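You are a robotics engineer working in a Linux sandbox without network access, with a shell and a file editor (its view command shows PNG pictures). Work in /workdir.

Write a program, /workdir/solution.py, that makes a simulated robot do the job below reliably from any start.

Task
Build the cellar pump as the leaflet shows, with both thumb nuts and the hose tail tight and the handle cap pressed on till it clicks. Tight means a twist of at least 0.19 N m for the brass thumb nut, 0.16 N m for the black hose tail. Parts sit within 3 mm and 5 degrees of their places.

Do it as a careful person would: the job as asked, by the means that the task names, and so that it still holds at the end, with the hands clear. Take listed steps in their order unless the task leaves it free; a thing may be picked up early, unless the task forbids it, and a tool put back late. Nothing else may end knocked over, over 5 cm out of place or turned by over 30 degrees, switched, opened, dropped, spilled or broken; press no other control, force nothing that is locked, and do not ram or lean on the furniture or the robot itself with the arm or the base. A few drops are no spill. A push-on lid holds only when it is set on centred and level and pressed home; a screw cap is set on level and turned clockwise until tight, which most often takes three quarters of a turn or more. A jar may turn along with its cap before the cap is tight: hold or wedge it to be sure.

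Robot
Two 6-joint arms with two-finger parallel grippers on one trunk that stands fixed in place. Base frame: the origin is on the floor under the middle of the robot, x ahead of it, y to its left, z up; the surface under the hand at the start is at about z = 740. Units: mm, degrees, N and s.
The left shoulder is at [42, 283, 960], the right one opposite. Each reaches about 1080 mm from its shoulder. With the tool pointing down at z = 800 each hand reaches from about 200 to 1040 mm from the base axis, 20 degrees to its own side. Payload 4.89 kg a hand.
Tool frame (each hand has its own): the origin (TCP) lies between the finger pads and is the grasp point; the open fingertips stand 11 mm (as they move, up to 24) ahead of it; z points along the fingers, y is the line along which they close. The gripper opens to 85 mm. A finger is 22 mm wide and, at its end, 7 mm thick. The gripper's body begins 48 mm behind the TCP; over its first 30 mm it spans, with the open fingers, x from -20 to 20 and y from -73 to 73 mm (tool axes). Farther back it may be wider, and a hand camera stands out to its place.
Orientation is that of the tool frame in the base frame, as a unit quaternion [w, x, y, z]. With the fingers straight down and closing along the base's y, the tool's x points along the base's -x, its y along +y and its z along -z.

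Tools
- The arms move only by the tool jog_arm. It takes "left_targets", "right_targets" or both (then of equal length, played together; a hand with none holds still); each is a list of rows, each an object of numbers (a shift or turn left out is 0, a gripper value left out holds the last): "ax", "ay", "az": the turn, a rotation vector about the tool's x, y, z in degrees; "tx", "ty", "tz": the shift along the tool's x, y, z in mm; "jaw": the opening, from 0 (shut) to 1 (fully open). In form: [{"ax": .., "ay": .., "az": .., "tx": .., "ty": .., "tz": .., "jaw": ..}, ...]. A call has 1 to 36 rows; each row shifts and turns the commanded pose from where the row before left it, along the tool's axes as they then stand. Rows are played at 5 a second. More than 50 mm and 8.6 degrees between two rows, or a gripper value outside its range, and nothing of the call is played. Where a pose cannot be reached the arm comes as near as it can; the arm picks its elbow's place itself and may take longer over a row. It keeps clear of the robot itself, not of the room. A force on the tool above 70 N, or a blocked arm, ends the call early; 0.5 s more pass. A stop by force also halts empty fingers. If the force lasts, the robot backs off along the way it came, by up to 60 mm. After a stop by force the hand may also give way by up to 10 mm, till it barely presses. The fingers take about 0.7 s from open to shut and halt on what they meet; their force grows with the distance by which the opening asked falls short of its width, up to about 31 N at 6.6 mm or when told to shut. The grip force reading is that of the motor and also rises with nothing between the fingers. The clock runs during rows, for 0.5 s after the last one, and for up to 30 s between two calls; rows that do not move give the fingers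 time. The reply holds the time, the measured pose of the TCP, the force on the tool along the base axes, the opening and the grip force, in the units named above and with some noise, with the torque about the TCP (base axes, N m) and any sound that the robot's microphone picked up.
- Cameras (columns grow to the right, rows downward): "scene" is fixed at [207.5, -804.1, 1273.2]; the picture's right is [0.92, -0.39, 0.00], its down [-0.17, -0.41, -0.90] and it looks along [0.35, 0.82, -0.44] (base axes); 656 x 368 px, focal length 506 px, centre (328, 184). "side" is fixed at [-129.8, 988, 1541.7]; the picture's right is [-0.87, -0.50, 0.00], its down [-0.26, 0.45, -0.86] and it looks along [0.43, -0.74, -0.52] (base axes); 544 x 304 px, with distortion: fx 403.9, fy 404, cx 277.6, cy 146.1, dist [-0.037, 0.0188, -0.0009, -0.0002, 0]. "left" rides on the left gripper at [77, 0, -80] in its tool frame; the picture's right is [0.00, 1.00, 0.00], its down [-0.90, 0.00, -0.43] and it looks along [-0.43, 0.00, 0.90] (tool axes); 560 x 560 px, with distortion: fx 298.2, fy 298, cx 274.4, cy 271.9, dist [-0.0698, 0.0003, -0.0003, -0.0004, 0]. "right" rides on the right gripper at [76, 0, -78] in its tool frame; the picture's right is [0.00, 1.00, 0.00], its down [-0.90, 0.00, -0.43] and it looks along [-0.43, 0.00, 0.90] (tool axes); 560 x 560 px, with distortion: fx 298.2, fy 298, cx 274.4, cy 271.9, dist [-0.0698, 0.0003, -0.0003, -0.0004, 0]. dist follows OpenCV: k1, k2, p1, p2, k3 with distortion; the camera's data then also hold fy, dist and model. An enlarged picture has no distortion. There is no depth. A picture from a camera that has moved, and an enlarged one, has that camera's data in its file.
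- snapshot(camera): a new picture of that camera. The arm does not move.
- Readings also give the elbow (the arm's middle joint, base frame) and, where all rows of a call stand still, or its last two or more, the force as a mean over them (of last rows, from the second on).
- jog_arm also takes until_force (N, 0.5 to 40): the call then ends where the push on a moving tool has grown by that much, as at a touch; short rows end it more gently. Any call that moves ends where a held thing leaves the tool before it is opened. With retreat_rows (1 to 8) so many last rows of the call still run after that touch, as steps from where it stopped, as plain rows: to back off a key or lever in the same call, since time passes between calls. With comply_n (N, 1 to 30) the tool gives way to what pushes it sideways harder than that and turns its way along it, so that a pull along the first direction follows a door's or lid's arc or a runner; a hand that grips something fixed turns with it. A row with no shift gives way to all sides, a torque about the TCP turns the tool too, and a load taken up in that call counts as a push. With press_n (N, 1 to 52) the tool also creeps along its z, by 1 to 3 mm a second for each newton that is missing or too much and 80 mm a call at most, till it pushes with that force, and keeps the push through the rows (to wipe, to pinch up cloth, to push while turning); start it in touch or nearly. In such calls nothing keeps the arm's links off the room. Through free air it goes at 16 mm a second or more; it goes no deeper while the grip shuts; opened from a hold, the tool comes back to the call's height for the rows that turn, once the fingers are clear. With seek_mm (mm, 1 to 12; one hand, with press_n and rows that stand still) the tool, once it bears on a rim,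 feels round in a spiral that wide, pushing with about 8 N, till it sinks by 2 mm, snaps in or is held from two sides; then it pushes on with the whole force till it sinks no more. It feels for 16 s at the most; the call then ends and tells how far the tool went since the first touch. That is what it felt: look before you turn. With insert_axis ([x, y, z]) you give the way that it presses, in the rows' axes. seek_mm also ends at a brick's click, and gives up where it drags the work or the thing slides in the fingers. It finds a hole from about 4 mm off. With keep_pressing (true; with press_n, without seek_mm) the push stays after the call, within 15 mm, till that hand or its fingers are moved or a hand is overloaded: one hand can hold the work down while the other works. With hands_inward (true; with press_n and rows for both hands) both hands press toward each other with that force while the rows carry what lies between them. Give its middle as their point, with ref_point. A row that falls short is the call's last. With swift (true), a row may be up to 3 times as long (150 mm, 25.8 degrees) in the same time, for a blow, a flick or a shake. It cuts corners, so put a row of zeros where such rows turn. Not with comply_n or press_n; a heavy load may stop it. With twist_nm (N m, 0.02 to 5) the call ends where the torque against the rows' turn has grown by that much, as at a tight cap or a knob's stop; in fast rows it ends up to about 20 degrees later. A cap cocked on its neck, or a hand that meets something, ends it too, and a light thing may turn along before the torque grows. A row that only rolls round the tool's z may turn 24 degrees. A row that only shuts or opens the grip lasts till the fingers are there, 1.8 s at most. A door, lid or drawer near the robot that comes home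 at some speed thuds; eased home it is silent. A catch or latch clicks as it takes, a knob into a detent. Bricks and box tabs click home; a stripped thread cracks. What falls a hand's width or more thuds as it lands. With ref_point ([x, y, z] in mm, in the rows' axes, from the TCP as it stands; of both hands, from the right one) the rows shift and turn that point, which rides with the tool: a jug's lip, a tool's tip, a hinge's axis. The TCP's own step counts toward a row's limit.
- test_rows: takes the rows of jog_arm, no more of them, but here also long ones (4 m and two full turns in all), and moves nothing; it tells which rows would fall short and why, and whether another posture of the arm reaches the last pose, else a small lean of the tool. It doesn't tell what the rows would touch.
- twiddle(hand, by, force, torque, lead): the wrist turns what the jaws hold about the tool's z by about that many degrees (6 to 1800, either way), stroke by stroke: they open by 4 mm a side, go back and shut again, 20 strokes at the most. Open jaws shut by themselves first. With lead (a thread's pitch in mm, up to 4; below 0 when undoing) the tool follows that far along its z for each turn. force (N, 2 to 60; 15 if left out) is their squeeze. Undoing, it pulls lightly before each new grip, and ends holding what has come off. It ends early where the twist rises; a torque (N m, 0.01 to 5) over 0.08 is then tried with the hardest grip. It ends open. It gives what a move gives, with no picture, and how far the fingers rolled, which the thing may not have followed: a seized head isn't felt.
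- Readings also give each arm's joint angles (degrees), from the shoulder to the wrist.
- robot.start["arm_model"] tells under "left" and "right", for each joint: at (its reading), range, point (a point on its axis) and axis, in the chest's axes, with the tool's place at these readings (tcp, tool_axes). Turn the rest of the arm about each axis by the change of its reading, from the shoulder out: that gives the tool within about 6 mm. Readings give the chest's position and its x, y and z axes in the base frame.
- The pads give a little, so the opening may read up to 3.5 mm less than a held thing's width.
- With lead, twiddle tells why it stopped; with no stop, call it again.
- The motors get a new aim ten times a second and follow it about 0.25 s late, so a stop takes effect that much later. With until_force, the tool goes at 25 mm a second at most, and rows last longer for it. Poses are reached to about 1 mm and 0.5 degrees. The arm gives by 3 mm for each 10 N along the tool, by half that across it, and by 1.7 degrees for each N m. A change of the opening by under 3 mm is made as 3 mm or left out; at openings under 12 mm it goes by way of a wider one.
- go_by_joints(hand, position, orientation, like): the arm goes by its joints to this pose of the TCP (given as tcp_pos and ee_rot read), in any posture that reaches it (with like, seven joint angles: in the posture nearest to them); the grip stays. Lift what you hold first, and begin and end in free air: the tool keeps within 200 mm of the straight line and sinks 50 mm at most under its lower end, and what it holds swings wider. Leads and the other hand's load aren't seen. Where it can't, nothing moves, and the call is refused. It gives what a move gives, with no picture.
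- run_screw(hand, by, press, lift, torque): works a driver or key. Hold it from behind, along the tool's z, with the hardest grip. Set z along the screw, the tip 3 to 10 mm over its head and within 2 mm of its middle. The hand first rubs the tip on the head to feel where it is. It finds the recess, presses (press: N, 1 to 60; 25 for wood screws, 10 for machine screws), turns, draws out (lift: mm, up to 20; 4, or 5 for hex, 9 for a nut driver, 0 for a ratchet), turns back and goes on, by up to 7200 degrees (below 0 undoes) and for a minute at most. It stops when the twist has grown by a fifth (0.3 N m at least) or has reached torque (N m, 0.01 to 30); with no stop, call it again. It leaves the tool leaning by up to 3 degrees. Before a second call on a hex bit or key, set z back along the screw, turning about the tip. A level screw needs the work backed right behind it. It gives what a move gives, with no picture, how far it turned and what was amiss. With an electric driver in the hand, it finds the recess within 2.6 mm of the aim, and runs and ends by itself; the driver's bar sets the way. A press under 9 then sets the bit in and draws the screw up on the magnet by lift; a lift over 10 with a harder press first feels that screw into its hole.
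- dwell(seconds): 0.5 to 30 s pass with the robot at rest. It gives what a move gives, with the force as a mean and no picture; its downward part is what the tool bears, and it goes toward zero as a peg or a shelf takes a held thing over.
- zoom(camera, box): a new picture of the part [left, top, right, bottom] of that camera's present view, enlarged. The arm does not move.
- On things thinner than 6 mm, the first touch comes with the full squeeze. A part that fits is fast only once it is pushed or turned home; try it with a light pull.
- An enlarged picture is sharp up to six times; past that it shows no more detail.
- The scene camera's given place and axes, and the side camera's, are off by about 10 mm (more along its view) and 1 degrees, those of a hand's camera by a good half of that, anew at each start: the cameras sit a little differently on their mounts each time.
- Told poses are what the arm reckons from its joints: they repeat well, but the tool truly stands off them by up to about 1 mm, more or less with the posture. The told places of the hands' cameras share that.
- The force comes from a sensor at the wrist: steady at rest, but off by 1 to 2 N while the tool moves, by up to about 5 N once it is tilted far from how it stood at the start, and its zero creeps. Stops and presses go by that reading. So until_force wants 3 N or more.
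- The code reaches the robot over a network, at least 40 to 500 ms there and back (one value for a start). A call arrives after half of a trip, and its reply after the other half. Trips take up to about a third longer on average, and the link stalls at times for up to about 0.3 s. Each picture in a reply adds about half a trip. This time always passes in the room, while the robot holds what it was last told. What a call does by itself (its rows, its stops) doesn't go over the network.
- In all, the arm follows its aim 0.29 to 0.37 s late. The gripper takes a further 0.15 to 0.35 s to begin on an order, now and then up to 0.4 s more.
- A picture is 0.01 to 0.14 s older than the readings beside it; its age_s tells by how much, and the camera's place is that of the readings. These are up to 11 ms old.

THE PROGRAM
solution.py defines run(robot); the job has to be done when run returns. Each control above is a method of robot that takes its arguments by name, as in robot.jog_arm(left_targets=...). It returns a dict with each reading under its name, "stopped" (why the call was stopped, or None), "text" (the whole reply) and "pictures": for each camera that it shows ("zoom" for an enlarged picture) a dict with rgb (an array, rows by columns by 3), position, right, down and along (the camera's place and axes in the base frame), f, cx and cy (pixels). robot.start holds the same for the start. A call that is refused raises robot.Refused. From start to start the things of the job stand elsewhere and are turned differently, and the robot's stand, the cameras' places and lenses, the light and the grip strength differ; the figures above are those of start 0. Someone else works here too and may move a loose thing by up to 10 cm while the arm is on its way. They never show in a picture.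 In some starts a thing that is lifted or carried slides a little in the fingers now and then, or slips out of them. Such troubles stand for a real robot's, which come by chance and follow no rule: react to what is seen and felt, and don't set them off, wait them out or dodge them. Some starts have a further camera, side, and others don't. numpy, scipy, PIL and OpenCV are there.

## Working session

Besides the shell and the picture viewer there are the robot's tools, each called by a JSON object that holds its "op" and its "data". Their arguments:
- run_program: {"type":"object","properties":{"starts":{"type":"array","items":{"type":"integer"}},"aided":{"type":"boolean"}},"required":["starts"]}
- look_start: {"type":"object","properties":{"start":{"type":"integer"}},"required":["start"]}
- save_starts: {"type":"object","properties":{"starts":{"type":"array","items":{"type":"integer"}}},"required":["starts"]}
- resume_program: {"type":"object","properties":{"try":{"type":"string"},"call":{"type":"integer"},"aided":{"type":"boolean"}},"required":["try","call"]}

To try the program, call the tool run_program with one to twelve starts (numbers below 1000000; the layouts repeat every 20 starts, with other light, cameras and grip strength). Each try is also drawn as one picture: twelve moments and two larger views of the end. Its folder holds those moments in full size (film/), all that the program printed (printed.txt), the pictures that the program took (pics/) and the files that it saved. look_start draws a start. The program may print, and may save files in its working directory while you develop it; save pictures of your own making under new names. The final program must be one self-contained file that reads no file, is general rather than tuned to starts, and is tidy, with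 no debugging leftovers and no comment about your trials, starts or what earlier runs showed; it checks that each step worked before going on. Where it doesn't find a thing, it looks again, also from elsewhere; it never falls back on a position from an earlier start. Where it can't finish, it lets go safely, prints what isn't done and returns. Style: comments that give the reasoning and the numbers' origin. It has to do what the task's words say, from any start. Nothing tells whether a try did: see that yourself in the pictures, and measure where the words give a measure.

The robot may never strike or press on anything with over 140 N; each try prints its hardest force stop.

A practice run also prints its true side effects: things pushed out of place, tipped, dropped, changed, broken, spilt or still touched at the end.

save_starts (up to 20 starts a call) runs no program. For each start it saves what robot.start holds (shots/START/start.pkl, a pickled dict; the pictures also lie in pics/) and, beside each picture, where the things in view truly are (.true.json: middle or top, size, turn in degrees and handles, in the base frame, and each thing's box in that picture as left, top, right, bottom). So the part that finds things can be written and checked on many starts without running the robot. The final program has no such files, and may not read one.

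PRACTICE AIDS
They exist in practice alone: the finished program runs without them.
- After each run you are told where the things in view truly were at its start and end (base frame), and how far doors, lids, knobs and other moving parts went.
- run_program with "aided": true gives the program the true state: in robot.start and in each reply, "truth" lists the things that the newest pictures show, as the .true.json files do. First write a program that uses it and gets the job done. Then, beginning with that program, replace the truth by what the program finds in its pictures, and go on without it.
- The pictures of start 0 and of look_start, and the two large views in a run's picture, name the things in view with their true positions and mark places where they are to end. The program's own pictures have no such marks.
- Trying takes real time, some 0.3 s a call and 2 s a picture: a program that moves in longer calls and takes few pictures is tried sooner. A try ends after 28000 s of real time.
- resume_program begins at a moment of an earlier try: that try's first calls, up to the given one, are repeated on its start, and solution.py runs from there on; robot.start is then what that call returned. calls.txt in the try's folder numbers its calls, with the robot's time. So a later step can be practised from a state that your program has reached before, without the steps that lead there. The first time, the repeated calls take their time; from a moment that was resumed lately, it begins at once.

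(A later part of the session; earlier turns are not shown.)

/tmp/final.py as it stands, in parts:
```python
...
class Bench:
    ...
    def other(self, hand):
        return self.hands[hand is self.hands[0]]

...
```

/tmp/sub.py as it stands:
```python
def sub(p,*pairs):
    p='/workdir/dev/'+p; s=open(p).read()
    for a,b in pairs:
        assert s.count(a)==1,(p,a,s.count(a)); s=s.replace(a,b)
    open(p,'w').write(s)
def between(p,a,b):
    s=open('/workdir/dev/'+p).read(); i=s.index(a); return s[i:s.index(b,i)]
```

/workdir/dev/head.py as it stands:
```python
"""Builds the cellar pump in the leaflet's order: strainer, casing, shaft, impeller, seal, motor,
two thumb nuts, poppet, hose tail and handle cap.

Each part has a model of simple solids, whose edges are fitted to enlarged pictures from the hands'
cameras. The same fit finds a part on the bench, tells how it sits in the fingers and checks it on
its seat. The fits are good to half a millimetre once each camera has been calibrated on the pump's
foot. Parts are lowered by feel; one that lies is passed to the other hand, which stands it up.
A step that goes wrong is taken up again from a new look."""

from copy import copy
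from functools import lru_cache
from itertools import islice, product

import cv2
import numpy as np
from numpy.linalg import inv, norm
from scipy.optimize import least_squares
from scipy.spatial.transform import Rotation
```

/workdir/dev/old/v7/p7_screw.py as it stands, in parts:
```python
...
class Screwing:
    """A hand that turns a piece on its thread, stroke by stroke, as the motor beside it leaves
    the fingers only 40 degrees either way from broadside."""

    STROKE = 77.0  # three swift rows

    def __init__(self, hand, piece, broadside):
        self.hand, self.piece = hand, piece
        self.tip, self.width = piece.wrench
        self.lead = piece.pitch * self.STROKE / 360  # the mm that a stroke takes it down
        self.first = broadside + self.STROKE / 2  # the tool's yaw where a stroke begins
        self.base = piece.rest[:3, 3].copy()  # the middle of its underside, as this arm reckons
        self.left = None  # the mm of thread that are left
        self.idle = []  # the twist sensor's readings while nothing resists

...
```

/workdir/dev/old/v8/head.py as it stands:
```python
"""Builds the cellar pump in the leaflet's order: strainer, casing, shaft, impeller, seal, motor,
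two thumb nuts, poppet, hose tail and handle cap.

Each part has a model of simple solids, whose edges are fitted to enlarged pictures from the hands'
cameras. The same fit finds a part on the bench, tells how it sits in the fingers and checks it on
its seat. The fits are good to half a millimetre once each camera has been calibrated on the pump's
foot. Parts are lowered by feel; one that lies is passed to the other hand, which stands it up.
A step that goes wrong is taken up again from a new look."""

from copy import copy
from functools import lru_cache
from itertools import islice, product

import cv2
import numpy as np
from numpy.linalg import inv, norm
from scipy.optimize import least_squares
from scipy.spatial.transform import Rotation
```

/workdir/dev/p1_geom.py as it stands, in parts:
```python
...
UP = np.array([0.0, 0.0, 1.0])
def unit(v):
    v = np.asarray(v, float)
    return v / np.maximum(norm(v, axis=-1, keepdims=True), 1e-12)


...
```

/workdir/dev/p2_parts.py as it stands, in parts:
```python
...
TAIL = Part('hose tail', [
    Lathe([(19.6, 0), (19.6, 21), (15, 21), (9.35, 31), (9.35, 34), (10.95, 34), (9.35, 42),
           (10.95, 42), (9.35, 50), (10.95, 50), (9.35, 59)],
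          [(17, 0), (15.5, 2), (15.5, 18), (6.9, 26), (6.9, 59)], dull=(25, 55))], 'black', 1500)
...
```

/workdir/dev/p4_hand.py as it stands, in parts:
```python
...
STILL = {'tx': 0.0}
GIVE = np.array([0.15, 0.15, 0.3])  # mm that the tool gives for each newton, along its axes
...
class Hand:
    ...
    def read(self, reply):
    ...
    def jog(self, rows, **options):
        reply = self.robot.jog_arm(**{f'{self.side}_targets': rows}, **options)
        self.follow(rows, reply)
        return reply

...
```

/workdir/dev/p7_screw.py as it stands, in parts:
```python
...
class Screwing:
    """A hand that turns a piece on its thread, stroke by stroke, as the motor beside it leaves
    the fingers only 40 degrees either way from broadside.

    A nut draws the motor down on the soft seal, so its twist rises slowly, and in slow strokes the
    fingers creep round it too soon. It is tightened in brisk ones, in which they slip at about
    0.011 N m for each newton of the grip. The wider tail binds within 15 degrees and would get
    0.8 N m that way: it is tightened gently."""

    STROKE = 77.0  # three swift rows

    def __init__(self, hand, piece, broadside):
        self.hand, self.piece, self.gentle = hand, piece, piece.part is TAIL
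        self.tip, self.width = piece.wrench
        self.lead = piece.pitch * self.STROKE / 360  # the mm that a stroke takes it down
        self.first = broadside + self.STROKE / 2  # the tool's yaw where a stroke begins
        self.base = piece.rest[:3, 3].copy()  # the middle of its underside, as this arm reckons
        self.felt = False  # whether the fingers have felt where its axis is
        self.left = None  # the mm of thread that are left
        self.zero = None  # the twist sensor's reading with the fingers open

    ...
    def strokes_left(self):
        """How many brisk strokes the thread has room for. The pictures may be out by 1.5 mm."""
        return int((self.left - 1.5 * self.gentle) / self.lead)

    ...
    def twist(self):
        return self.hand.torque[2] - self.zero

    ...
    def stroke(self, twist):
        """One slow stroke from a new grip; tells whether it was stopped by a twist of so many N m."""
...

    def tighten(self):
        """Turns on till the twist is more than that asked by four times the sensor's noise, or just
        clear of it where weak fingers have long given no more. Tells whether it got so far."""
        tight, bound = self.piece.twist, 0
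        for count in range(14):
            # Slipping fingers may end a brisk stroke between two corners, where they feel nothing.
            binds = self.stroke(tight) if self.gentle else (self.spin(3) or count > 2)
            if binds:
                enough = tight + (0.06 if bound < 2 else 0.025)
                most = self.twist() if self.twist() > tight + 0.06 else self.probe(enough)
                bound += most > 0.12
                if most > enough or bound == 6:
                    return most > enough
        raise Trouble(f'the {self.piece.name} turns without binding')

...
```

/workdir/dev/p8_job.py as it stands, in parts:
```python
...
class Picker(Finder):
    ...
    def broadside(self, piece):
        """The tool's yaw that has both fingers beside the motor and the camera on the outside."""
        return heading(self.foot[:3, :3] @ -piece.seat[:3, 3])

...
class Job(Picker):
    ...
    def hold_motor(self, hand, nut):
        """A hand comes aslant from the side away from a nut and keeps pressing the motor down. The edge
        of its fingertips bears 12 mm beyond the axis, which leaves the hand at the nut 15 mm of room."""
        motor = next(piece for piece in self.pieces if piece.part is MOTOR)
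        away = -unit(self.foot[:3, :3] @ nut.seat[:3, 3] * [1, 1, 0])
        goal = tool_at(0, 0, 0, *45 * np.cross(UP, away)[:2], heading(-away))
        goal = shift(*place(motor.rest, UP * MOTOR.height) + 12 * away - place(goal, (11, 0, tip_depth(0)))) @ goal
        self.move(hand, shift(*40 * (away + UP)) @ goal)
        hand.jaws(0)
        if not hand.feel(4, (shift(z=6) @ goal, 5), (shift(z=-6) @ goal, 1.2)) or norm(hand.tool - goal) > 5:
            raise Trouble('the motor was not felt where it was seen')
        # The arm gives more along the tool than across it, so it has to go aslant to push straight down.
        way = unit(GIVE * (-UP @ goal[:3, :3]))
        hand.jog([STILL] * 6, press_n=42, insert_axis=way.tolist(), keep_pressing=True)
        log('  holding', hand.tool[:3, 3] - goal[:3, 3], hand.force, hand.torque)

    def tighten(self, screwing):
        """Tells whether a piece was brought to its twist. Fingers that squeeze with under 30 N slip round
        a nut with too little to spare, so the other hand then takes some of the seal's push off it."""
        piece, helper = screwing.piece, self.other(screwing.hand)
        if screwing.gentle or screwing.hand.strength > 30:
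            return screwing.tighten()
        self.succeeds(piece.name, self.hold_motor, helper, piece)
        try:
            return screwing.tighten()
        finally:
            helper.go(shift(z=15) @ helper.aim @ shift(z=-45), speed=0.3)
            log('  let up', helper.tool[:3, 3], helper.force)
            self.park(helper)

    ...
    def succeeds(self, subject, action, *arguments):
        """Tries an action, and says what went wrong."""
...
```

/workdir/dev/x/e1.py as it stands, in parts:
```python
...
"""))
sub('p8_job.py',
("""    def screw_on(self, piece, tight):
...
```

```bash
cd /workdir/dev; cat sub.py; mkdir -p old/v9; cp head.py p[0-9]*.py harness.py mock.py old/v9/; cat mock.py | head -120
```

```text
def sub(p,*pairs):
    p='/workdir/dev/'+p; s=open(p).read()
    for a,b in pairs:
        assert s.count(a)==1,(p,a,s.count(a)); s=s.replace(a,b)
    open(p,'w').write(s)
def between(p,a,b):
    s=open('/workdir/dev/'+p).read(); i=s.index(a); return s[i:s.index(b,i)]
"""dev only: runs the program on a kinematic stand-in with perfect vision; checks planning, clearances and time. mock.py layouts [v] [drop=NAME] [move=NAME]"""
exec(open('/workdir/dev/devlib.py').read())
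import json
V='v' in sys.argv[2:]
OPT=dict(a.split('=') for a in sys.argv[2:] if '=' in a)
def log(*a):
    if V and not str(a[0]).strip().startswith(('measure','survey','calib')): print(f'{R.t:.0f}',*[round(float(x),2) if isinstance(x,(float,np.floating)) else x for x in a])
class Robot:
    class Refused(Exception): pass
    def __init__(s,k):
        s.rng=np.random.default_rng(k+int(OPT.get('seed',0))*100); s.start=load(f'/workdir/shots/{k}/start.pkl'); s.t=0; s.calls=0; s.warn={}
        th=[]
        for f in glob.glob(f'/workdir/shots/{k}/pics/*.true.json'):
            x=json.load(open(f)); x=x['things'] if isinstance(x,dict) else x
            th+=[t for t in x if not any(t['name']==u['name'] and t['centre']==u['centre'] for u in th)]
        f=[t for t in th if t['name']=='pump foot'][0]
        s.w=Finder(s); s.w.foot=shift(*f['centre'][:2],752)@turn(z=f['yaw'])
        for p in s.w.pieces:
            t=[t for t in th if t['name']==NAMES[p.name]][0]; th.remove(t); c=np.array(t['centre'])
            loc=place(inv(s.w.foot),c); out=s.w.foot[:3,:3]@unit((loc-np.clip(loc,[-310,-80,-99],[310,160,99]))+1e-6)
            if t['tilt']>50:
                for _ in range(50):
                    T=shift(*c)@turn(z=-95 if p.part is POPPET else s.rng.uniform(0,360))@turn(y=t['tilt'])@shift(*-p.part.middle)
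                    if s.w.room(place(T,p.part.skin))>-1.5: break
            else: T=shift(*c)@turn(*t['tilt']*unit(np.cross(UP,out)))@turn(z=t['yaw'])@shift(0,23.5*(p.part is CASING),-t['size'][2]/2)
            p.rest=T
        s.h={h.side:h for h in s.w.hands}; s.events=dict(OPT); s.carried=0
    def note(s,what,v):
        if v<s.warn.get(what,(99,))[0]: s.warn[what]=(round(float(v),1),round(s.t))
    def reply(s,stopped=None,text=''):
        r={'stopped':stopped,'text':text,'heard':text[7:],'t':s.t,'pictures':{}}
        for n,h in s.h.items():
            q=Rotation.from_matrix(h.tool[:3,:3]).as_quat()
            r.update({f'{n}_tcp_pos':h.tool[:3,3].copy(),f'{n}_ee_rot':[q[3],*q[:3]],f'{n}_joint angles':h.joints,f'{n}_ft_force':[0,0,0],f'{n}_ft_torque':[0,0,0.3*bool(s.w.held(h) and s.w.held(h).twist and s.on_axis(s.w.held(h)) is not None and s.on_axis(s.w.held(h))<1e-3 and getattr(s,'bound',None) is s.w.held(h))],f'{n}_finger_gap':h.gap,f'{n}_gripper_force':20*bool(s.w.held(h))})
        return r
    def on_axis(s,p): 
        for q in s.w.pieces:
            d=(p.pose-s.w.foot@q.seat)[:3,3]
            if q.part is p.part and norm(d[:2])<2: return d[2]
    def jaw(s,h,g):
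        p=s.w.held(h)
        if p and g>h.gap+1:
            p.rest=p.pose; p.hand=None; z=s.on_axis(p)
            if z is not None and not p.twist and p.part is not CAP and z<12: p.rest=shift(z=-z)@p.rest
            p=None
        if g<h.gap and not p:
            best=(g,None)
            for q in s.w.pieces:
                pts=place(inv(h.tool),q.points()); tip=tip_depth(30)
                pts=pts[(abs(pts[:,0])<11)&(pts[:,2]<tip)&(pts[:,2]>tip-38)&(abs(pts[:,1])<h.gap/2)]
                if len(pts) and np.ptp(pts[:,1])>best[0]: best=(np.ptp(pts[:,1]),q)
            w,q=best
            if q: q.grasp=inv(h.tool)@q.pose; q.hand=h; g=g if q.part is SEAL else w
        elif p: g=h.gap
        h.gap=g
    def fall(s,p,at):
        for _ in range(200):
            spot=at+np.r_[s.rng.normal(0,40,2),0]
            poses=[T for T in s.w.resting(p.part,spot,True) if {'1':abs(T[2,2])<0.4,'2':T[2,2]<-0.99,'3':0.3<T[2,2]<0.4,'4':-0.4<T[2,2]<-0.2}[OPT['lie']]] if OPT.get('lie') else s.w.resting(p.part,spot,False)[:1]
            T=poses[s.rng.integers(len(poses))]; p.hand=None; p.rest=None
            if s.w.room(place(T,p.part.skin))>-1.5: break
        p.rest=T
    def jog_arm(s,left_targets=(),right_targets=(),swift=False,until_force=None,twist_nm=None,press_n=None,seek_mm=None,insert_axis=None,keep_pressing=None):
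        s.calls+=1; s.t+=0.65; n=max(len(left_targets),len(right_targets)); assert 1<=n<=36,n
        for i in range(n):
            s.t+=0.2
            for side,rows in (('left',left_targets),('right',right_targets)):
                if not rows: continue
                h=s.h[side]; row=rows[i]; st=np.array([row.get(k,0.) for k in ROW_KEYS]); m=3 if swift else 1
                if norm(st[:3])>50*m or norm(st[3:])>(24 if norm(st[:5])<1e-6 and not swift else 8.6*m)+1e-6: raise s.Refused(f'row too long {st}')
                if until_force: s.t+=max(0,norm(st[:3])/25-0.2)
                if list(row)==['jaw']: s.t+=0.6
                T=h.tool@shift(*st[:3])@turn(*st[3:]); q=h.solve(T,h.joints); assert q is not None
                h.joints=q; p=s.w.held(h); z0=p and s.on_axis(p); old=h.tool; h.tool=T
                if p and p.twist and z0 is not None and z0<p.bears+.01 and abs(st[5])>1:
                    z=max(0,z0-st[5]*p.pitch/360); P=old@p.grasp; p.grasp=inv(T)@shift(z=z-z0)@P
                    if z==0: s.bound=p
                    if z==0 and twist_nm: return s.reply('the torque grew')
                elif p and until_force and s.on_axis(p) is not None and s.on_axis(p)<p.bears:
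                    h.tool=shift(z=p.bears-s.on_axis(p))@T; return s.reply('force')
                elif p and until_force and s.w.room(p.points())<-0.5 and s.on_axis(p) is None: return s.reply('force')
                if press_n and p and p.part is CAP and press_n>20: h.tool=shift(z=-s.on_axis(p))@T; return s.reply(None,'heard: snap')
                if until_force and h.gap==0 and T[2,2]>-0.8 and place(T,(11,0,tip_depth(0)))[2]<897: return s.reply('force')
                if until_force and h.gap==0 and T[2,3]<752+ON_BUSH: h.tool=shift(z=752+ON_BUSH-T[2,3])@T; return s.reply('force')
                if 'jaw' in row: assert 0<=row['jaw']<=1; s.jaw(h,85*row['jaw'])
                p=s.w.held(h)
                if p and p.name.endswith(s.events.get('drop','-')) and norm(st[:2])>20:
                    del s.events['drop']; s.fall(p,p.pose[:3,3]); h.gap=0 if p.part is not SEAL else h.gap; return s.reply('left the tool')
                if norm(st)>0 and h.gap>0 or p:
                    g=place(h.tool,gripper_skin(round(h.gap))[::2]); near=[q for q in s.w.pieces if norm(place(q.pose,q.part.middle)-h.tool[:3,3])<70 and abs(place(inv(h.tool),place(q.pose,q.part.middle))[1])<8]
                    s.note('grip'+('F' if norm(st[:3])>12 else ''),s.w.room(g,near))
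                    if p and norm(st[:2])>8 and p.points()[:,2].min()>790: s.note('load',s.w.room(p.points()))
                    o=s.w.other(h); s.note('hands',distance(fingers(round(o.gap))+WRIST,place(inv(o.tool),g)).min())
                    s.note('bones/10',norm(h.bones(h.joints)[:20,None]-o.bones(o.joints)[:20],axis=2).min()/10)
        return s.reply()
    def zoom(s,camera,box):
        s.t+=0.4; h=s.h[camera]; C=h.tool@h.mount; assert 0<=box[0]<box[2]<=560 and 0<=box[1]<box[3]<=560,box
        return {'pictures':{'zoom':dict(rgb=np.zeros((56,56,3),np.uint8),position=C[:3,3],right=C[:3,0],down=C[:3,1],along=C[:3,2],f=20,cx=28,cy=28)}}
def truths(solids):
    out=[p.pose for p in R.w.pieces if p.part.solids is solids or (p.part is SEAL and solids is SQUEEZED_SEAL.solids)]
    return out or [R.w.foot]
def fit(solids,T,views,reach,trust,screens=(),axes=None):
    R.t+=0.12; P=min(truths(solids),key=lambda P:norm((P-T)[:3,3]))
    ok=norm((P-T)[:3,3])<15 and angle(P[:3,2],T[:3,2])<30
    return (shift(*R.rng.normal(0,.1,3))@P if ok else T),[0.7 if ok else 0.1]*len(views)
def search(part,sketches,spots,poses,free=None):
    spots=np.array(spots)
    if len(spots): poses(spots[0])
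    taken=[p.rest for p in JOB.standing()]
    return [P for P in truths(part.solids) if len(spots) and norm((spots-place(P,part.middle))[:,:2],axis=1).min()<35 and (len(sketches)==1 or all(norm((P-Q)[:3,3])>3 for Q in taken))]
class Sketch:
    def __init__(s,view,hand): s.view=view
    def slide(s,part,T,reach): return 1,T
    def news(s,*a): return s
    def coloured(s,*a): return np.array([1.])
    def area(s,c,p,r): return 70*(norm(p-place(R.w.foot,ARROW))<10)
_J=Job
class Job(_J):
    def __init__(s,r):
        global JOB; JOB=s; _J.__init__(s,r); s.times=[]
```

```bash
cd /workdir/dev; cat > x/e2.py <<'E'
exec(open('sub.py').read())
sub('p7_screw.py',
(between('p7_screw.py','''    the fingers only 40 degrees either way from broadside.''','''    STROKE = 77.0'''),
'''    the fingers only 40 degrees either way from broadside."""

'''),
('''        self.hand, self.piece, self.gentle = hand, piece, piece.part is TAIL
''','''        self.hand, self.piece = hand, piece
'''),
('''        """How many brisk strokes the thread has room for. The pictures may be out by 1.5 mm."""
        return int((self.left - 1.5 * self.gentle) / self.lead)''',
'''        """How many brisk strokes the thread has room for. The pictures may be out by 1.5 mm, and the
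        tail, which binds within 15 degrees, would get 0.8 N m from one too many."""
        return int((self.left - 1.5 * (self.piece.part is TAIL)) / self.lead)'''),
('''    def tighten(self):
''','''    def tighten(self, gentle):
'''),
('''        for count in range(14):
''','''        for count in range(24 if gentle else 12):  # for 5 mm of thread or more
'''),
('''self.stroke(tight) if self.gentle else''','''self.stroke(tight) if gentle else'''),
)
sub('p8_job.py',
('''        # The arm gives more along the tool than across it, so it has to go aslant to push straight down.
        way = unit(GIVE * (-UP @ goal[:3, :3]))
        hand.jog([STILL] * 6, press_n=42, insert_axis=way.tolist(), keep_pressing=True)''',
'''        # Under this load the arm also gives outward, by a sixth; it goes that much aslant to push straight down.
        way = unit([-1, 0, -6]) @ goal[:3, :3]
        hand.jog([STILL] * 6, press_n=45, insert_axis=way.tolist(), keep_pressing=True)'''),
(between('p8_job.py','''        """Tells whether a piece was brought to its twist.''','''        finally:'''),
'''        """Tells whether a piece was brought to its twist. Against the seal's push a nut drags before it is
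        down, and may work loose again, so the other hand takes that push meanwhile. In brisk strokes the
        fingers slip round a nut at 0.013 N m for each newton of their grip, in slow ones a fifth sooner.
        A weak grip needs the brisk ones; from a hard one they could strip the thread."""
        piece, helper = screwing.piece, self.other(screwing.hand)
        if piece.part is TAIL:
            return screwing.tighten(gentle=True)
        held = self.succeeds(piece.name, self.hold_motor, helper, piece)
        try:
            return screwing.tighten(gentle=held and screwing.hand.strength > 30)
'''),
)
E
python3 -c "exec(open('x/e2.py').read())"; grep -n "def unit" -A4 p1_geom.py; python3 mock.py 0,1,2,3 2>&1 | tail -8; cd ..; for r in runs/02[3-9]* runs/03[15]*; do [ -f $r/log.txt ] && echo $r $(grep -E "closed 2[56]" $r/log.txt | awk '{printf "%s ",$5}'); done
```

```text
6:def unit(v):
7-    v = np.asarray(v, float)
8-    return v / np.maximum(norm(v, axis=-1, keepdims=True), 1e-12)
9-
10-
The pump is built.
   t 722 [34, 28, 28, 27, 26, 25, 128, 154, 41, 23, 116, 26] calls 194 cpu 20 {'grip': (2.0, 194), 'bones/10': (25.7, 537), 'gripF': (13.3, 97), 'load': (23.2, 611), 'hands': (10.2, 599)} [0.0, 0.0, 0.0, 0.0, 0.0, 0.0, 0.0, 0.0, 0.0, -0.0, 0.0]
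== layout 2
The pump is built.
   t 718 [34, 28, 28, 27, 26, 25, 123, 152, 41, 23, 120, 25] calls 193 cpu 20 {'grip': (1.8, 195), 'bones/10': (26.0, 496), 'gripF': (13.4, 97), 'load': (23.3, 607), 'hands': (10.1, 594)} [0.0, 0.0, 0.0, 0.0, 0.0, 0.0, 0.0, 0.0, 0.0, 0.0, 0.0]
== layout 3
The pump is built.
   t 723 [34, 27, 28, 27, 26, 25, 123, 154, 46, 23, 117, 25] calls 194 cpu 21 {'grip': (1.9, 195), 'bones/10': (25.6, 494), 'gripF': (16.9, 508), 'load': (22.8, 613), 'hands': (11.4, 603)} [0.0, 0.0, 0.0, 0.0, 0.0, 0.0, 0.0, 0.0, 0.0, 0.0, 0.0]
runs/023_start30 34.4 34.7
runs/023_start32 43.8 43.9
runs/023_start36 37.6 38.1
runs/023_start39 20.7 20.8
runs/024_start39
runs/025_start39
runs/026_start54 33.7 34.5
runs/026_start55 41.7 41.7
runs/026_start57 37.9 37.7
runs/026_start58 33.4 32.8 33.0
runs/027_start40 40.5 40.5
runs/027_start41 29.5 28.5
runs/027_start42 27.5 27.9 28.1
runs/027_start43 34.2 35.9
runs/027_start45 37.4 38.2
runs/027_start49 23.3 23.6
runs/027_start51 33.2 32.6
runs/027_start53 39.1 38.8
runs/028_start44 22.3 21.9
runs/028_start46 35.2 35.1
runs/028_start47
runs/028_start48 25.5 26.1
runs/028_start50 41.8 41.8
runs/028_start52 31.5 32.2
runs/028_start56 23.3 23.4
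runs/028_start59 28.2 28.3
runs/028_start70 22.1 21.8
runs/028_start76 35.2 35.1
runs/028_start77 27.8 27.8
runs/028_start79 40.8 40.8
runs/031_start111 19.3 19.7
runs/031_start112 20.2 19.7
runs/031_start113 26.6 26.6
runs/031_start114 30.1 29.5
runs/035_start111 20.1 19.3
runs/035_start112 19.6 20.5
runs/035_start113 27.2 27.0
runs/035_start70 22.3 22.0
```

```bash
cd /workdir; python3 dev/build.py; df -h /workdir | tail -1
```

```text
2144 lines
/dev/vda        252G  7.7G   74G  10% /
```

{"op": "run_program", "data": {"starts": [32,50,52,41,55,111,60,61,62,63,64,65], "aided": true}}

```text
start 32: the program ran to its end; ended at 888 s after 361 calls; force stops 0; side effects: none; picture: runs/036_start32/film.png
truly, at the start (base frame, mm): slotted strainer ring middle [645.0, 136.0, 762.0], turned 14.0 degrees; yellow pump casing middle [719.0, 297.0, 774.0], turned 159.0 degrees; white ceramic shaft middle [645.0, -195.0, 785.0], turned -90.0 degrees; red impeller middle [780.0, -179.0, 773.0], turned 49.0 degrees; blue sealing ring middle [843.0, 105.0, 765.0], turned -90.0 degrees; pump motor middle [763.0, -358.0, 796.0], turned -114.0 degrees; green valve poppet middle [551.0, -245.0, 754.0], turned -57.0 degrees; brass thumb nut middle [824.0, 18.0, 760.0], turned -15.0 degrees; brass thumb nut middle [806.0, -63.0, 760.0], turned -144.0 degrees; black hose tail middle [581.0, -480.0, 757.0], turned 43.0 degrees; yellow handle cap middle [867.0, -156.0, 774.0], turned -18.0 degrees; pump foot middle [710.0, -45.0, 791.0], turned -90.0 degrees; pump work board middle [750.0, -45.0, 759.0], turned -90.0 degrees
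truly, at the end (base frame, mm): slotted strainer ring middle [709.0, -45.0, 772.0], turned 43.0 degrees; yellow pump casing middle [685.0, -45.0, 804.0], turned -90.0 degrees; white ceramic shaft middle [709.0, -45.0, 799.0], turned -90.0 degrees; red impeller middle [709.0, -44.0, 807.0], turned 49.0 degrees; blue sealing ring middle [708.0, -44.0, 805.0], turned -180.0 degrees; pump motor middle [709.0, -45.0, 853.0], turned -90.0 degrees; green valve poppet middle [641.0, -44.0, 828.0], turned -57.0 degrees; brass thumb nut middle [709.0, 21.0, 823.0], turned -131.0 degrees; brass thumb nut middle [709.0, -111.0, 823.0], turned -86.0 degrees; black hose tail middle [641.0, -44.0, 842.0], turned -39.0 degrees; yellow handle cap middle [709.0, -45.0, 911.0], turned 90.0 degrees
With the casing: an arm was stopped: stopped in row 12 (left hand): the held thing left the tool; the commanded pose is now the measured one.
With the motor: an arm was stopped: stopped in row 12 (right hand): the held thing left the tool; the commanded pose is now the measured one.
The pump is built.
sim 888 cpu 127 calls 361

start 50: the program ran to its end; ended at 937 s after 348 calls; force stops 0; side effects: none; picture: runs/036_start50/film.png
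truly, at the start (base frame, mm): slotted strainer ring middle [486.0, 163.0, 761.0], turned 13.0 degrees; yellow pump casing middle [649.0, 297.0, 774.0], turned 55.0 degrees; white ceramic shaft middle [545.0, -145.0, 785.0], turned -90.0 degrees; red impeller middle [615.0, -168.0, 773.0], turned -166.0 degrees; blue sealing ring middle [743.0, 155.0, 765.0], turned -90.0 degrees; pump motor middle [722.0, -314.0, 796.0], turned -105.0 degrees; green valve poppet middle [567.0, -365.0, 750.0], turned -5.0 degrees; brass thumb nut middle [720.0, 93.0, 760.0], turned -74.0 degrees; brass thumb nut middle [786.0, 64.0, 760.0], turned -115.0 degrees; black hose tail middle [481.0, -153.0, 762.0], turned 149.0 degrees; yellow handle cap middle [717.0, -68.0, 774.0], turned 87.0 degrees; pump foot middle [610.0, 5.0, 791.0], turned -90.0 degrees; pump work board middle [650.0, 5.0, 759.0], turned -90.0 degrees
truly, at the end (base frame, mm): slotted strainer ring middle [609.0, 5.0, 772.0], turned 71.0 degrees; yellow pump casing middle [586.0, 5.0, 804.0], turned -90.0 degrees; white ceramic shaft middle [609.0, 5.0, 799.0], turned -90.0 degrees; red impeller middle [609.0, 5.0, 807.0], turned -166.0 degrees; blue sealing ring middle [608.0, 5.0, 805.0], turned -180.0 degrees; pump motor middle [609.0, 5.0, 853.0], turned -90.0 degrees; green valve poppet middle [541.0, 5.0, 828.0], turned -156.0 degrees; brass thumb nut middle [609.0, 71.0, 823.0], turned 102.0 degrees; brass thumb nut middle [609.0, -61.0, 823.0], turned 1.0 degrees; black hose tail middle [541.0, 5.0, 842.0], turned -103.0 degrees; yellow handle cap middle [609.0, 6.0, 911.0], turned 91.0 degrees
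With the thumb nut: an arm was stopped: stopped in row 12 (left hand): the held thing left the tool; the commanded pose is now the measured one.
The pump is built.
sim 937 cpu 109 calls 348

start 52: the program ran to its end; ended at 814 s after 328 calls; force stops 0; side effects: none; picture: runs/036_start52/film.png
truly, at the start (base frame, mm): slotted strainer ring middle [645.0, 136.0, 762.0], turned 14.0 degrees; yellow pump casing middle [719.0, 297.0, 774.0], turned 159.0 degrees; white ceramic shaft middle [645.0, -195.0, 785.0], turned -90.0 degrees; red impeller middle [780.0, -179.0, 773.0], turned 49.0 degrees; blue sealing ring middle [843.0, 105.0, 765.0], turned -90.0 degrees; pump motor middle [763.0, -358.0, 796.0], turned -114.0 degrees; green valve poppet middle [551.0, -245.0, 754.0], turned -57.0 degrees; brass thumb nut middle [824.0, 18.0, 760.0], turned -15.0 degrees; brass thumb nut middle [806.0, -63.0, 760.0], turned -144.0 degrees; black hose tail middle [581.0, -480.0, 757.0], turned 43.0 degrees; yellow handle cap middle [867.0, -156.0, 774.0], turned -18.0 degrees; pump foot middle [710.0, -45.0, 791.0], turned -90.0 degrees; pump work board middle [750.0, -45.0, 759.0], turned -90.0 degrees
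truly, at the end (base frame, mm): slotted strainer ring middle [709.0, -45.0, 772.0], turned 44.0 degrees; yellow pump casing middle [686.0, -45.0, 804.0], turned -90.0 degrees; white ceramic shaft middle [709.0, -45.0, 799.0], turned -90.0 degrees; red impeller middle [709.0, -44.0, 807.0], turned 49.0 degrees; blue sealing ring middle [709.0, -45.0, 805.0], turned -179.0 degrees; pump motor middle [709.0, -45.0, 853.0], turned -89.0 degrees; green valve poppet middle [641.0, -45.0, 828.0], turned -57.0 degrees; brass thumb nut middle [709.0, 21.0, 823.0], turned -90.0 degrees; brass thumb nut middle [710.0, -111.0, 823.0], turned -45.0 degrees; black hose tail middle [641.0, -46.0, 842.0], turned -37.0 degrees; yellow handle cap middle [709.0, -45.0, 911.0], turned 90.0 degrees
With the handle cap: an arm was stopped: stopped in row 6 (right hand): the held thing left the tool; the commanded pose is now the measured one.
The pump is built.
sim 814 cpu 92 calls 328

start 41: the program ran to its end; ended at 884 s after 331 calls; force stops 0; side effects: none; picture: runs/036_start41/film.png
truly, at the start (base frame, mm): slotted strainer ring middle [456.0, 123.0, 762.0], turned -9.0 degrees; yellow pump casing middle [632.0, 223.0, 774.0], turned 28.0 degrees; white ceramic shaft middle [495.0, -245.0, 785.0], turned -90.0 degrees; red impeller middle [584.0, -298.0, 773.0], turned 30.0 degrees; blue sealing ring middle [693.0, 55.0, 765.0], turned -90.0 degrees; pump motor middle [727.0, -399.0, 796.0], turned 23.0 degrees; green valve poppet middle [491.0, -439.0, 766.0], turned 11.0 degrees; brass thumb nut middle [746.0, -9.0, 760.0], turned -96.0 degrees; brass thumb nut middle [668.0, -37.0, 760.0], turned -17.0 degrees; black hose tail middle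 [503.0, -367.0, 769.0], turned -77.0 degrees; yellow handle cap middle [724.0, -284.0, 774.0], turned 0.0 degrees; pump foot middle [560.0, -95.0, 791.0], turned -90.0 degrees; pump work board middle [600.0, -95.0, 759.0], turned -90.0 degrees; pump leaflet middle [872.0, -95.0, 873.0], turned -90.0 degrees
truly, at the end (base frame, mm): slotted strainer ring middle [560.0, -95.0, 772.0], turned 21.0 degrees; yellow pump casing middle [536.0, -95.0, 804.0], turned -90.0 degrees; white ceramic shaft middle [559.0, -95.0, 799.0], turned -90.0 degrees; red impeller middle [559.0, -94.0, 807.0], turned 30.0 degrees; blue sealing ring middle [560.0, -95.0, 805.0], turned -180.0 degrees; pump motor middle [560.0, -95.0, 853.0], turned 90.0 degrees; green valve poppet middle [492.0, -95.0, 828.0], turned 11.0 degrees; brass thumb nut middle [559.0, -161.0, 823.0], turned 46.0 degrees; brass thumb nut middle [559.0, -29.0, 823.0], turned -134.0 degrees; black hose tail middle [492.0, -95.0, 842.0], turned -65.0 degrees; yellow handle cap middle [560.0, -95.0, 911.0], turned 90.0 degrees
With the motor: an arm was stopped: stopped in row 10 (right hand): the held thing left the tool; the commanded pose is now the measured one.
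The pump is built.
sim 884 cpu 113 calls 331

start 55: the program ran to its end; ended at 829 s after 311 calls; force stops 0; side effects: none; picture: runs/036_start55/film.png
truly, at the start (base frame, mm): slotted strainer ring middle [644.0, 153.0, 762.0], turned 162.0 degrees; yellow pump casing middle [755.0, 276.0, 774.0], turned 171.0 degrees; white ceramic shaft middle [595.0, -195.0, 785.0], turned -90.0 degrees; red impeller middle [686.0, -232.0, 773.0], turned 101.0 degrees; blue sealing ring middle [793.0, 105.0, 765.0], turned -90.0 degrees; pump motor middle [829.0, -373.0, 796.0], turned -48.0 degrees; green valve poppet middle [510.0, -296.0, 754.0], turned 23.0 degrees; brass thumb nut middle [813.0, -88.0, 760.0], turned 164.0 degrees; brass thumb nut middle [838.0, -230.0, 760.0], turned 159.0 degrees; black hose tail middle [554.0, -368.0, 769.0], turned -26.0 degrees; yellow handle cap middle [795.0, -160.0, 774.0], turned -90.0 degrees; pump foot middle [660.0, -45.0, 791.0], turned -90.0 degrees; pump work board middle [700.0, -45.0, 759.0], turned -90.0 degrees
truly, at the end (base frame, mm): slotted strainer ring middle [660.0, -45.0, 772.0], turned -167.0 degrees; yellow pump casing middle [636.0, -45.0, 804.0], turned -90.0 degrees; white ceramic shaft middle [659.0, -45.0, 799.0], turned -90.0 degrees; red impeller middle [659.0, -44.0, 807.0], turned 101.0 degrees; blue sealing ring middle [659.0, -45.0, 805.0], turned 180.0 degrees; pump motor middle [659.0, -44.0, 853.0], turned -90.0 degrees; green valve poppet middle [591.0, -46.0, 828.0], turned 23.0 degrees; brass thumb nut middle [659.0, 21.0, 823.0], turned 59.0 degrees; brass thumb nut middle [659.0, -111.0, 823.0], turned -89.0 degrees; black hose tail middle [592.0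, -45.0, 842.0], turned 25.0 degrees; yellow handle cap middle [659.0, -44.0, 911.0], turned -90.0 degrees
The pump is built.
sim 829 cpu 89 calls 311

start 111: the program ran to its end; ended at 1010 s after 433 calls; force stops 0; side effects: none; picture: runs/036_start111/film.png
truly, at the start (base frame, mm): slotted strainer ring middle [432.0, 133.0, 759.0], turned 139.0 degrees; yellow pump casing middle [595.0, 295.0, 774.0], turned -74.0 degrees; white ceramic shaft middle [495.0, -195.0, 785.0], turned -90.0 degrees; red impeller middle [581.0, -267.0, 773.0], turned -50.0 degrees; blue sealing ring middle [693.0, 105.0, 765.0], turned -90.0 degrees; pump motor middle [685.0, -317.0, 796.0], turned -88.0 degrees; green valve poppet middle [486.0, -235.0, 766.0], turned 83.0 degrees; brass thumb nut middle [582.0, 83.0, 760.0], turned 162.0 degrees; brass thumb nut middle [691.0, -8.0, 760.0], turned 119.0 degrees; black hose tail middle [488.0, -464.0, 757.0], turned -128.0 degrees; yellow handle cap middle [667.0, -136.0, 774.0], turned 88.0 degrees; pump foot middle [560.0, -45.0, 791.0], turned -90.0 degrees; pump work board middle [600.0, -45.0, 759.0], turned -90.0 degrees; pump leaflet middle [872.0, -45.0, 873.0], turned -90.0 degrees
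truly, at the end (base frame, mm): slotted strainer ring middle [559.0, -45.0, 772.0], turned 111.0 degrees; yellow pump casing middle [536.0, -45.0, 804.0], turned -91.0 degrees; white ceramic shaft middle [559.0, -45.0, 799.0], turned -69.0 degrees; red impeller middle [559.0, -45.0, 807.0], turned -50.0 degrees; blue sealing ring middle [559.0, -45.0, 805.0], turned 180.0 degrees; pump motor middle [559.0, -45.0, 853.0], turned -90.0 degrees; green valve poppet middle [492.0, -45.0, 828.0], turned 7.0 degrees; brass thumb nut middle [559.0, -111.0, 823.0], turned -90.0 degrees; brass thumb nut middle [560.0, 21.0, 823.0], turned 0.0 degrees; black hose tail middle [492.0, -44.0, 842.0], turned 74.0 degrees; yellow handle cap middle [559.0, -45.0, 911.0], turned 90.0 degrees
The pump is built.
sim 1010 cpu 98 calls 433

start 60: the program ran to its end; ended at 889 s after 331 calls; force stops 0; side effects: none; picture: runs/036_start60/film.png
truly, at the start (base frame, mm): slotted strainer ring middle [471.0, 187.0, 762.0], turned -179.0 degrees; yellow pump casing middle [634.0, 311.0, 774.0], turned 156.0 degrees; white ceramic shaft middle [495.0, -145.0, 785.0], turned -90.0 degrees; red impeller middle [580.0, -155.0, 773.0], turned -90.0 degrees; blue sealing ring middle [693.0, 155.0, 765.0], turned -90.0 degrees; pump motor middle [737.0, -294.0, 796.0], turned 172.0 degrees; green valve poppet middle [399.0, -223.0, 754.0], turned 175.0 degrees; brass thumb nut middle [662.0, 6.0, 760.0], turned 21.0 degrees; brass thumb nut middle [603.0, -215.0, 760.0], turned 173.0 degrees; black hose tail middle [489.0, -301.0, 769.0], turned -154.0 degrees; yellow handle cap middle [695.0, -110.0, 774.0], turned -90.0 degrees; pump leaflet middle [872.0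, 5.0, 873.0], turned -90.0 degrees; pump work board middle [600.0, 5.0, 759.0], turned -90.0 degrees; pump foot middle [560.0, 5.0, 791.0], turned -90.0 degrees
truly, at the end (base frame, mm): slotted strainer ring middle [559.0, 5.0, 772.0], turned -149.0 degrees; yellow pump casing middle [535.0, 5.0, 804.0], turned -90.0 degrees; white ceramic shaft middle [559.0, 5.0, 799.0], turned -90.0 degrees; red impeller middle [559.0, 5.0, 807.0], turned -90.0 degrees; blue sealing ring middle [559.0, 5.0, 805.0], turned 180.0 degrees; pump motor middle [560.0, 5.0, 853.0], turned 90.0 degrees; green valve poppet middle [491.0, 5.0, 828.0], turned 175.0 degrees; brass thumb nut middle [559.0, -61.0, 823.0], turned 135.0 degrees; brass thumb nut middle [559.0, 71.0, 823.0], turned 89.0 degrees; black hose tail middle [491.0, 5.0, 842.0], turned -102.0 degrees; yellow handle cap middle [560.0, 5.0, 911.0], turned 90.0 degrees
The pump is built.
sim 889 cpu 89 calls 331

start 61: the program ran to its end; ended at 687 s after 295 calls; force stops 0; side effects: none; picture: runs/036_start61/film.png
truly, at the start (base frame, mm): slotted strainer ring middle [456.0, 123.0, 762.0], turned -9.0 degrees; yellow pump casing middle [632.0, 223.0, 774.0], turned 28.0 degrees; white ceramic shaft middle [495.0, -245.0, 785.0], turned -90.0 degrees; red impeller middle [584.0, -298.0, 773.0], turned 30.0 degrees; blue sealing ring middle [693.0, 55.0, 765.0], turned -90.0 degrees; pump motor middle [727.0, -399.0, 796.0], turned 23.0 degrees; green valve poppet middle [491.0, -439.0, 766.0], turned 11.0 degrees; brass thumb nut middle [746.0, -9.0, 760.0], turned -96.0 degrees; brass thumb nut middle [668.0, -37.0, 760.0], turned -17.0 degrees; black hose tail middle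 [503.0, -367.0, 769.0], turned -77.0 degrees; yellow handle cap middle [724.0, -284.0, 774.0], turned 0.0 degrees; pump foot middle [560.0, -95.0, 791.0], turned -90.0 degrees; pump work board middle [600.0, -95.0, 759.0], turned -90.0 degrees
truly, at the end (base frame, mm): slotted strainer ring middle [560.0, -95.0, 772.0], turned -39.0 degrees; yellow pump casing middle [536.0, -94.0, 804.0], turned -90.0 degrees; white ceramic shaft middle [560.0, -95.0, 799.0], turned -81.0 degrees; red impeller middle [560.0, -95.0, 807.0], turned 30.0 degrees; blue sealing ring middle [559.0, -94.0, 805.0], turned 0.0 degrees; pump motor middle [560.0, -95.0, 853.0], turned 90.0 degrees; green valve poppet middle [491.0, -439.0, 766.0], turned 11.0 degrees; brass thumb nut middle [752.0, 9.0, 765.0], turned -17.0 degrees; brass thumb nut middle [560.0, -29.0, 824.0], turned 21.0 degrees; black hose tail middle [499.0, -368.0, 769.0], turned -121.0 degrees; yellow handle cap middle [724.0, -284.0, 774.0], turned 0.0 degrees
With the motor: the motor is not where it was.
With the thumb nut: an arm was stopped: stopped in row 6 (left hand): the held thing left the tool; the commanded pose is now the measured one.
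With the thumb nut: the fingers missed the thumb nut.
With the thumb nut: the fingers missed the thumb nut.
With the thumb nut: no grip on the thumb nut was found.
With the thumb nut: the fingers missed the thumb nut.
With the thumb nut: the thumb nut is not where it was.
With the thumb nut: the thumb nut has moved.
With the thumb nut: the fingers missed the thumb nut.
Stopped, as the thumb nut failed 8 times.
Not done: thumb nut (on, but not felt to be tight), thumb nut, valve poppet, hose tail, handle cap.
sim 687 cpu 186 calls 295

start 62: the program ran to its end; ended at 814 s after 349 calls; force stops 0; side effects: none; picture: runs/036_start62/film.png
truly, at the start (base frame, mm): slotted strainer ring middle [533.0, 219.0, 762.0], turned -26.0 degrees; yellow pump casing middle [567.0, 365.0, 774.0], turned 147.0 degrees; white ceramic shaft middle [495.0, -95.0, 785.0], turned -90.0 degrees; red impeller middle [580.0, -105.0, 773.0], turned -90.0 degrees; blue sealing ring middle [693.0, 205.0, 765.0], turned -90.0 degrees; pump motor middle [687.0, -274.0, 796.0], turned -44.0 degrees; green valve poppet middle [442.0, -229.0, 766.0], turned -31.0 degrees; brass thumb nut middle [720.0, 126.0, 760.0], turned 17.0 degrees; brass thumb nut middle [675.0, 67.0, 760.0], turned 12.0 degrees; black hose tail middle [539.0, -289.0, 767.0], turned -135.0 degrees; yellow handle cap middle [707.0, -13.0, 774.0], turned 63.0 degrees; pump foot middle [560.0, 55.0, 791.0], turned -90.0 degrees; pump work board middle [600.0, 55.0, 759.0], turned -90.0 degrees; pump leaflet middle [872.0, 55.0, 873.0], turned -90.0 degrees
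truly, at the end (base frame, mm): slotted strainer ring middle [560.0, 56.0, 772.0], turned -58.0 degrees; yellow pump casing middle [536.0, 56.0, 804.0], turned -92.0 degrees; white ceramic shaft middle [560.0, 56.0, 799.0], turned -90.0 degrees; red impeller middle [559.0, 56.0, 807.0], turned -90.0 degrees; blue sealing ring middle [559.0, 55.0, 805.0], turned 180.0 degrees; pump motor middle [560.0, 56.0, 853.0], turned -91.0 degrees; green valve poppet middle [491.0, 58.0, 828.0], turned -33.0 degrees; brass thumb nut middle [561.0, 122.0, 823.0], turned -90.0 degrees; brass thumb nut middle [558.0, -10.0, 823.0], turned -179.0 degrees; black hose tail middle [492.0, 57.0, 842.0], turned -83.0 degrees; yellow handle cap middle [560.0, 56.0, 911.0], turned 89.0 degrees
With the thumb nut: an arm was stopped: stopped in row 6 (left hand): the held thing left the tool; the commanded pose is now the measured one.
The pump is built.
sim 814 cpu 99 calls 349

start 63: the program ran to its end; ended at 852 s after 328 calls; force stops 0; side effects: none; picture: runs/036_start63/film.png
truly, at the start (base frame, mm): slotted strainer ring middle [558.0, 188.0, 762.0], turned 51.0 degrees; yellow pump casing middle [729.0, 336.0, 774.0], turned 1.0 degrees; white ceramic shaft middle [595.0, -145.0, 785.0], turned -90.0 degrees; red impeller middle [806.0, -199.0, 773.0], turned 83.0 degrees; blue sealing ring middle [793.0, 155.0, 765.0], turned -90.0 degrees; pump motor middle [739.0, -364.0, 794.0], turned -74.0 degrees; green valve poppet middle [553.0, -254.0, 766.0], turned -70.0 degrees; brass thumb nut middle [691.0, 228.0, 760.0], turned 89.0 degrees; brass thumb nut middle [732.0, 138.0, 760.0], turned 172.0 degrees; black hose tail middle [496.0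, -134.0, 757.0], turned 154.0 degrees; yellow handle cap middle [795.0, -110.0, 774.0], turned -90.0 degrees; pump foot middle [660.0, 5.0, 791.0], turned -90.0 degrees; pump work board middle [700.0, 5.0, 759.0], turned -90.0 degrees
truly, at the end (base frame, mm): slotted strainer ring middle [658.0, 5.0, 772.0], turned 22.0 degrees; yellow pump casing middle [635.0, 5.0, 804.0], turned -91.0 degrees; white ceramic shaft middle [659.0, 5.0, 799.0], turned -90.0 degrees; red impeller middle [659.0, 4.0, 807.0], turned 83.0 degrees; blue sealing ring middle [659.0, 4.0, 805.0], turned 179.0 degrees; pump motor middle [660.0, 5.0, 853.0], turned -90.0 degrees; green valve poppet middle [590.0, 6.0, 828.0], turned -70.0 degrees; brass thumb nut middle [659.0, -61.0, 823.0], turned -135.0 degrees; brass thumb nut middle [660.0, 71.0, 823.0], turned 88.0 degrees; black hose tail middle [591.0, 5.0, 842.0], turned -101.0 degrees; yellow handle cap middle [660.0, 5.0, 911.0], turned 90.0 degrees
The pump is built.
sim 852 cpu 94 calls 328

start 64: the program did not end by itself; ended at 515 s after 231 calls; force stops 0; side effects: none; picture: runs/036_start64/film.png
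truly, at the start (base frame, mm): slotted strainer ring middle [548.0, 177.0, 762.0], turned -96.0 degrees; yellow pump casing middle [754.0, 271.0, 774.0], turned -178.0 degrees; white ceramic shaft middle [595.0, -145.0, 785.0], turned -90.0 degrees; red impeller middle [674.0, -124.0, 773.0], turned 159.0 degrees; blue sealing ring middle [793.0, 155.0, 765.0], turned -90.0 degrees; pump motor middle [830.0, -314.0, 796.0], turned -111.0 degrees; green valve poppet middle [549.0, -205.0, 766.0], turned -156.0 degrees; brass thumb nut middle [831.0, 58.0, 760.0], turned -155.0 degrees; brass thumb nut middle [800.0, -27.0, 760.0], turned -90.0 degrees; black hose tail middle [638.0, -232.0, 769.0], turned -172.0 degrees; yellow handle cap middle [831.0, -141.0, 774.0], turned 95.0 degrees; pump foot middle [660.0, 5.0, 791.0], turned -90.0 degrees; pump work board middle [700.0, 5.0, 759.0], turned -90.0 degrees
truly, at the end (base frame, mm): slotted strainer ring middle [660.0, 5.0, 772.0], turned -67.0 degrees; yellow pump casing middle [637.0, 5.0, 804.0], turned -90.0 degrees; white ceramic shaft middle [661.0, 5.0, 799.0], turned -77.0 degrees; red impeller middle [661.0, 5.0, 807.0], turned 152.0 degrees; blue sealing ring middle [622.0, -26.0, 788.0], turned -19.0 degrees; pump motor middle [830.0, -314.0, 796.0], turned -112.0 degrees; green valve poppet middle [549.0, -205.0, 766.0], turned -156.0 degrees; brass thumb nut middle [831.0, 58.0, 760.0], turned -155.0 degrees; brass thumb nut middle [800.0, -27.0, 760.0], turned -90.0 degrees; black hose tail middle [638.0, -237.0, 769.0], turned -128.0 degrees; yellow handle cap middle [831.0, -141.0, 774.0], turned 95.0 degrees
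With the sealing ring: the sealing ring is not on its seat.
With the sealing ring: no grip on the sealing ring was found.
With the sealing ring: no grip on the sealing ring was found.

start 65: the program ran to its end; ended at 921 s after 372 calls; force stops 0; side effects: none; picture: runs/036_start65/film.png
truly, at the start (base frame, mm): slotted strainer ring middle [476.0, 212.0, 758.0], turned -47.0 degrees; yellow pump casing middle [627.0, 383.0, 774.0], turned -168.0 degrees; white ceramic shaft middle [545.0, -95.0, 785.0], turned -90.0 degrees; red impeller middle [771.0, 93.0, 773.0], turned 72.0 degrees; blue sealing ring middle [743.0, 205.0, 765.0], turned -90.0 degrees; pump motor middle [642.0, -319.0, 791.0], turned -174.0 degrees; green valve poppet middle [572.0, -130.0, 766.0], turned -169.0 degrees; brass thumb nut middle [741.0, 266.0, 760.0], turned -55.0 degrees; brass thumb nut middle [651.0, 165.0, 760.0], turned -10.0 degrees; black hose tail middle [490.0, -269.0, 763.0], turned -108.0 degrees; yellow handle cap middle [710.0, -168.0, 774.0], turned -17.0 degrees; pump foot middle [610.0, 55.0, 791.0], turned -90.0 degrees; pump work board middle [650.0, 55.0, 759.0], turned -90.0 degrees; pump leaflet middle [929.0, 71.0, 873.0], turned -91.0 degrees
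truly, at the end (base frame, mm): slotted strainer ring middle [609.0, 55.0, 772.0], turned -106.0 degrees; yellow pump casing middle [585.0, 56.0, 804.0], turned -90.0 degrees; white ceramic shaft middle [609.0, 55.0, 799.0], turned -90.0 degrees; red impeller middle [609.0, 55.0, 807.0], turned 72.0 degrees; blue sealing ring middle [608.0, 55.0, 805.0], turned 180.0 degrees; pump motor middle [610.0, 55.0, 853.0], turned -90.0 degrees; green valve poppet middle [540.0, 56.0, 828.0], turned 166.0 degrees; brass thumb nut middle [609.0, -11.0, 823.0], turned 43.0 degrees; brass thumb nut middle [609.0, 121.0, 823.0], turned -91.0 degrees; black hose tail middle [541.0, 56.0, 842.0], turned -68.0 degrees; yellow handle cap middle [610.0, 55.0, 911.0], turned 89.0 degrees
With the valve poppet: the valve poppet is not where it was.
With the hose tail: the other hand does not see the hose tail.
The pump is built.
sim 921 cpu 118 calls 372
```

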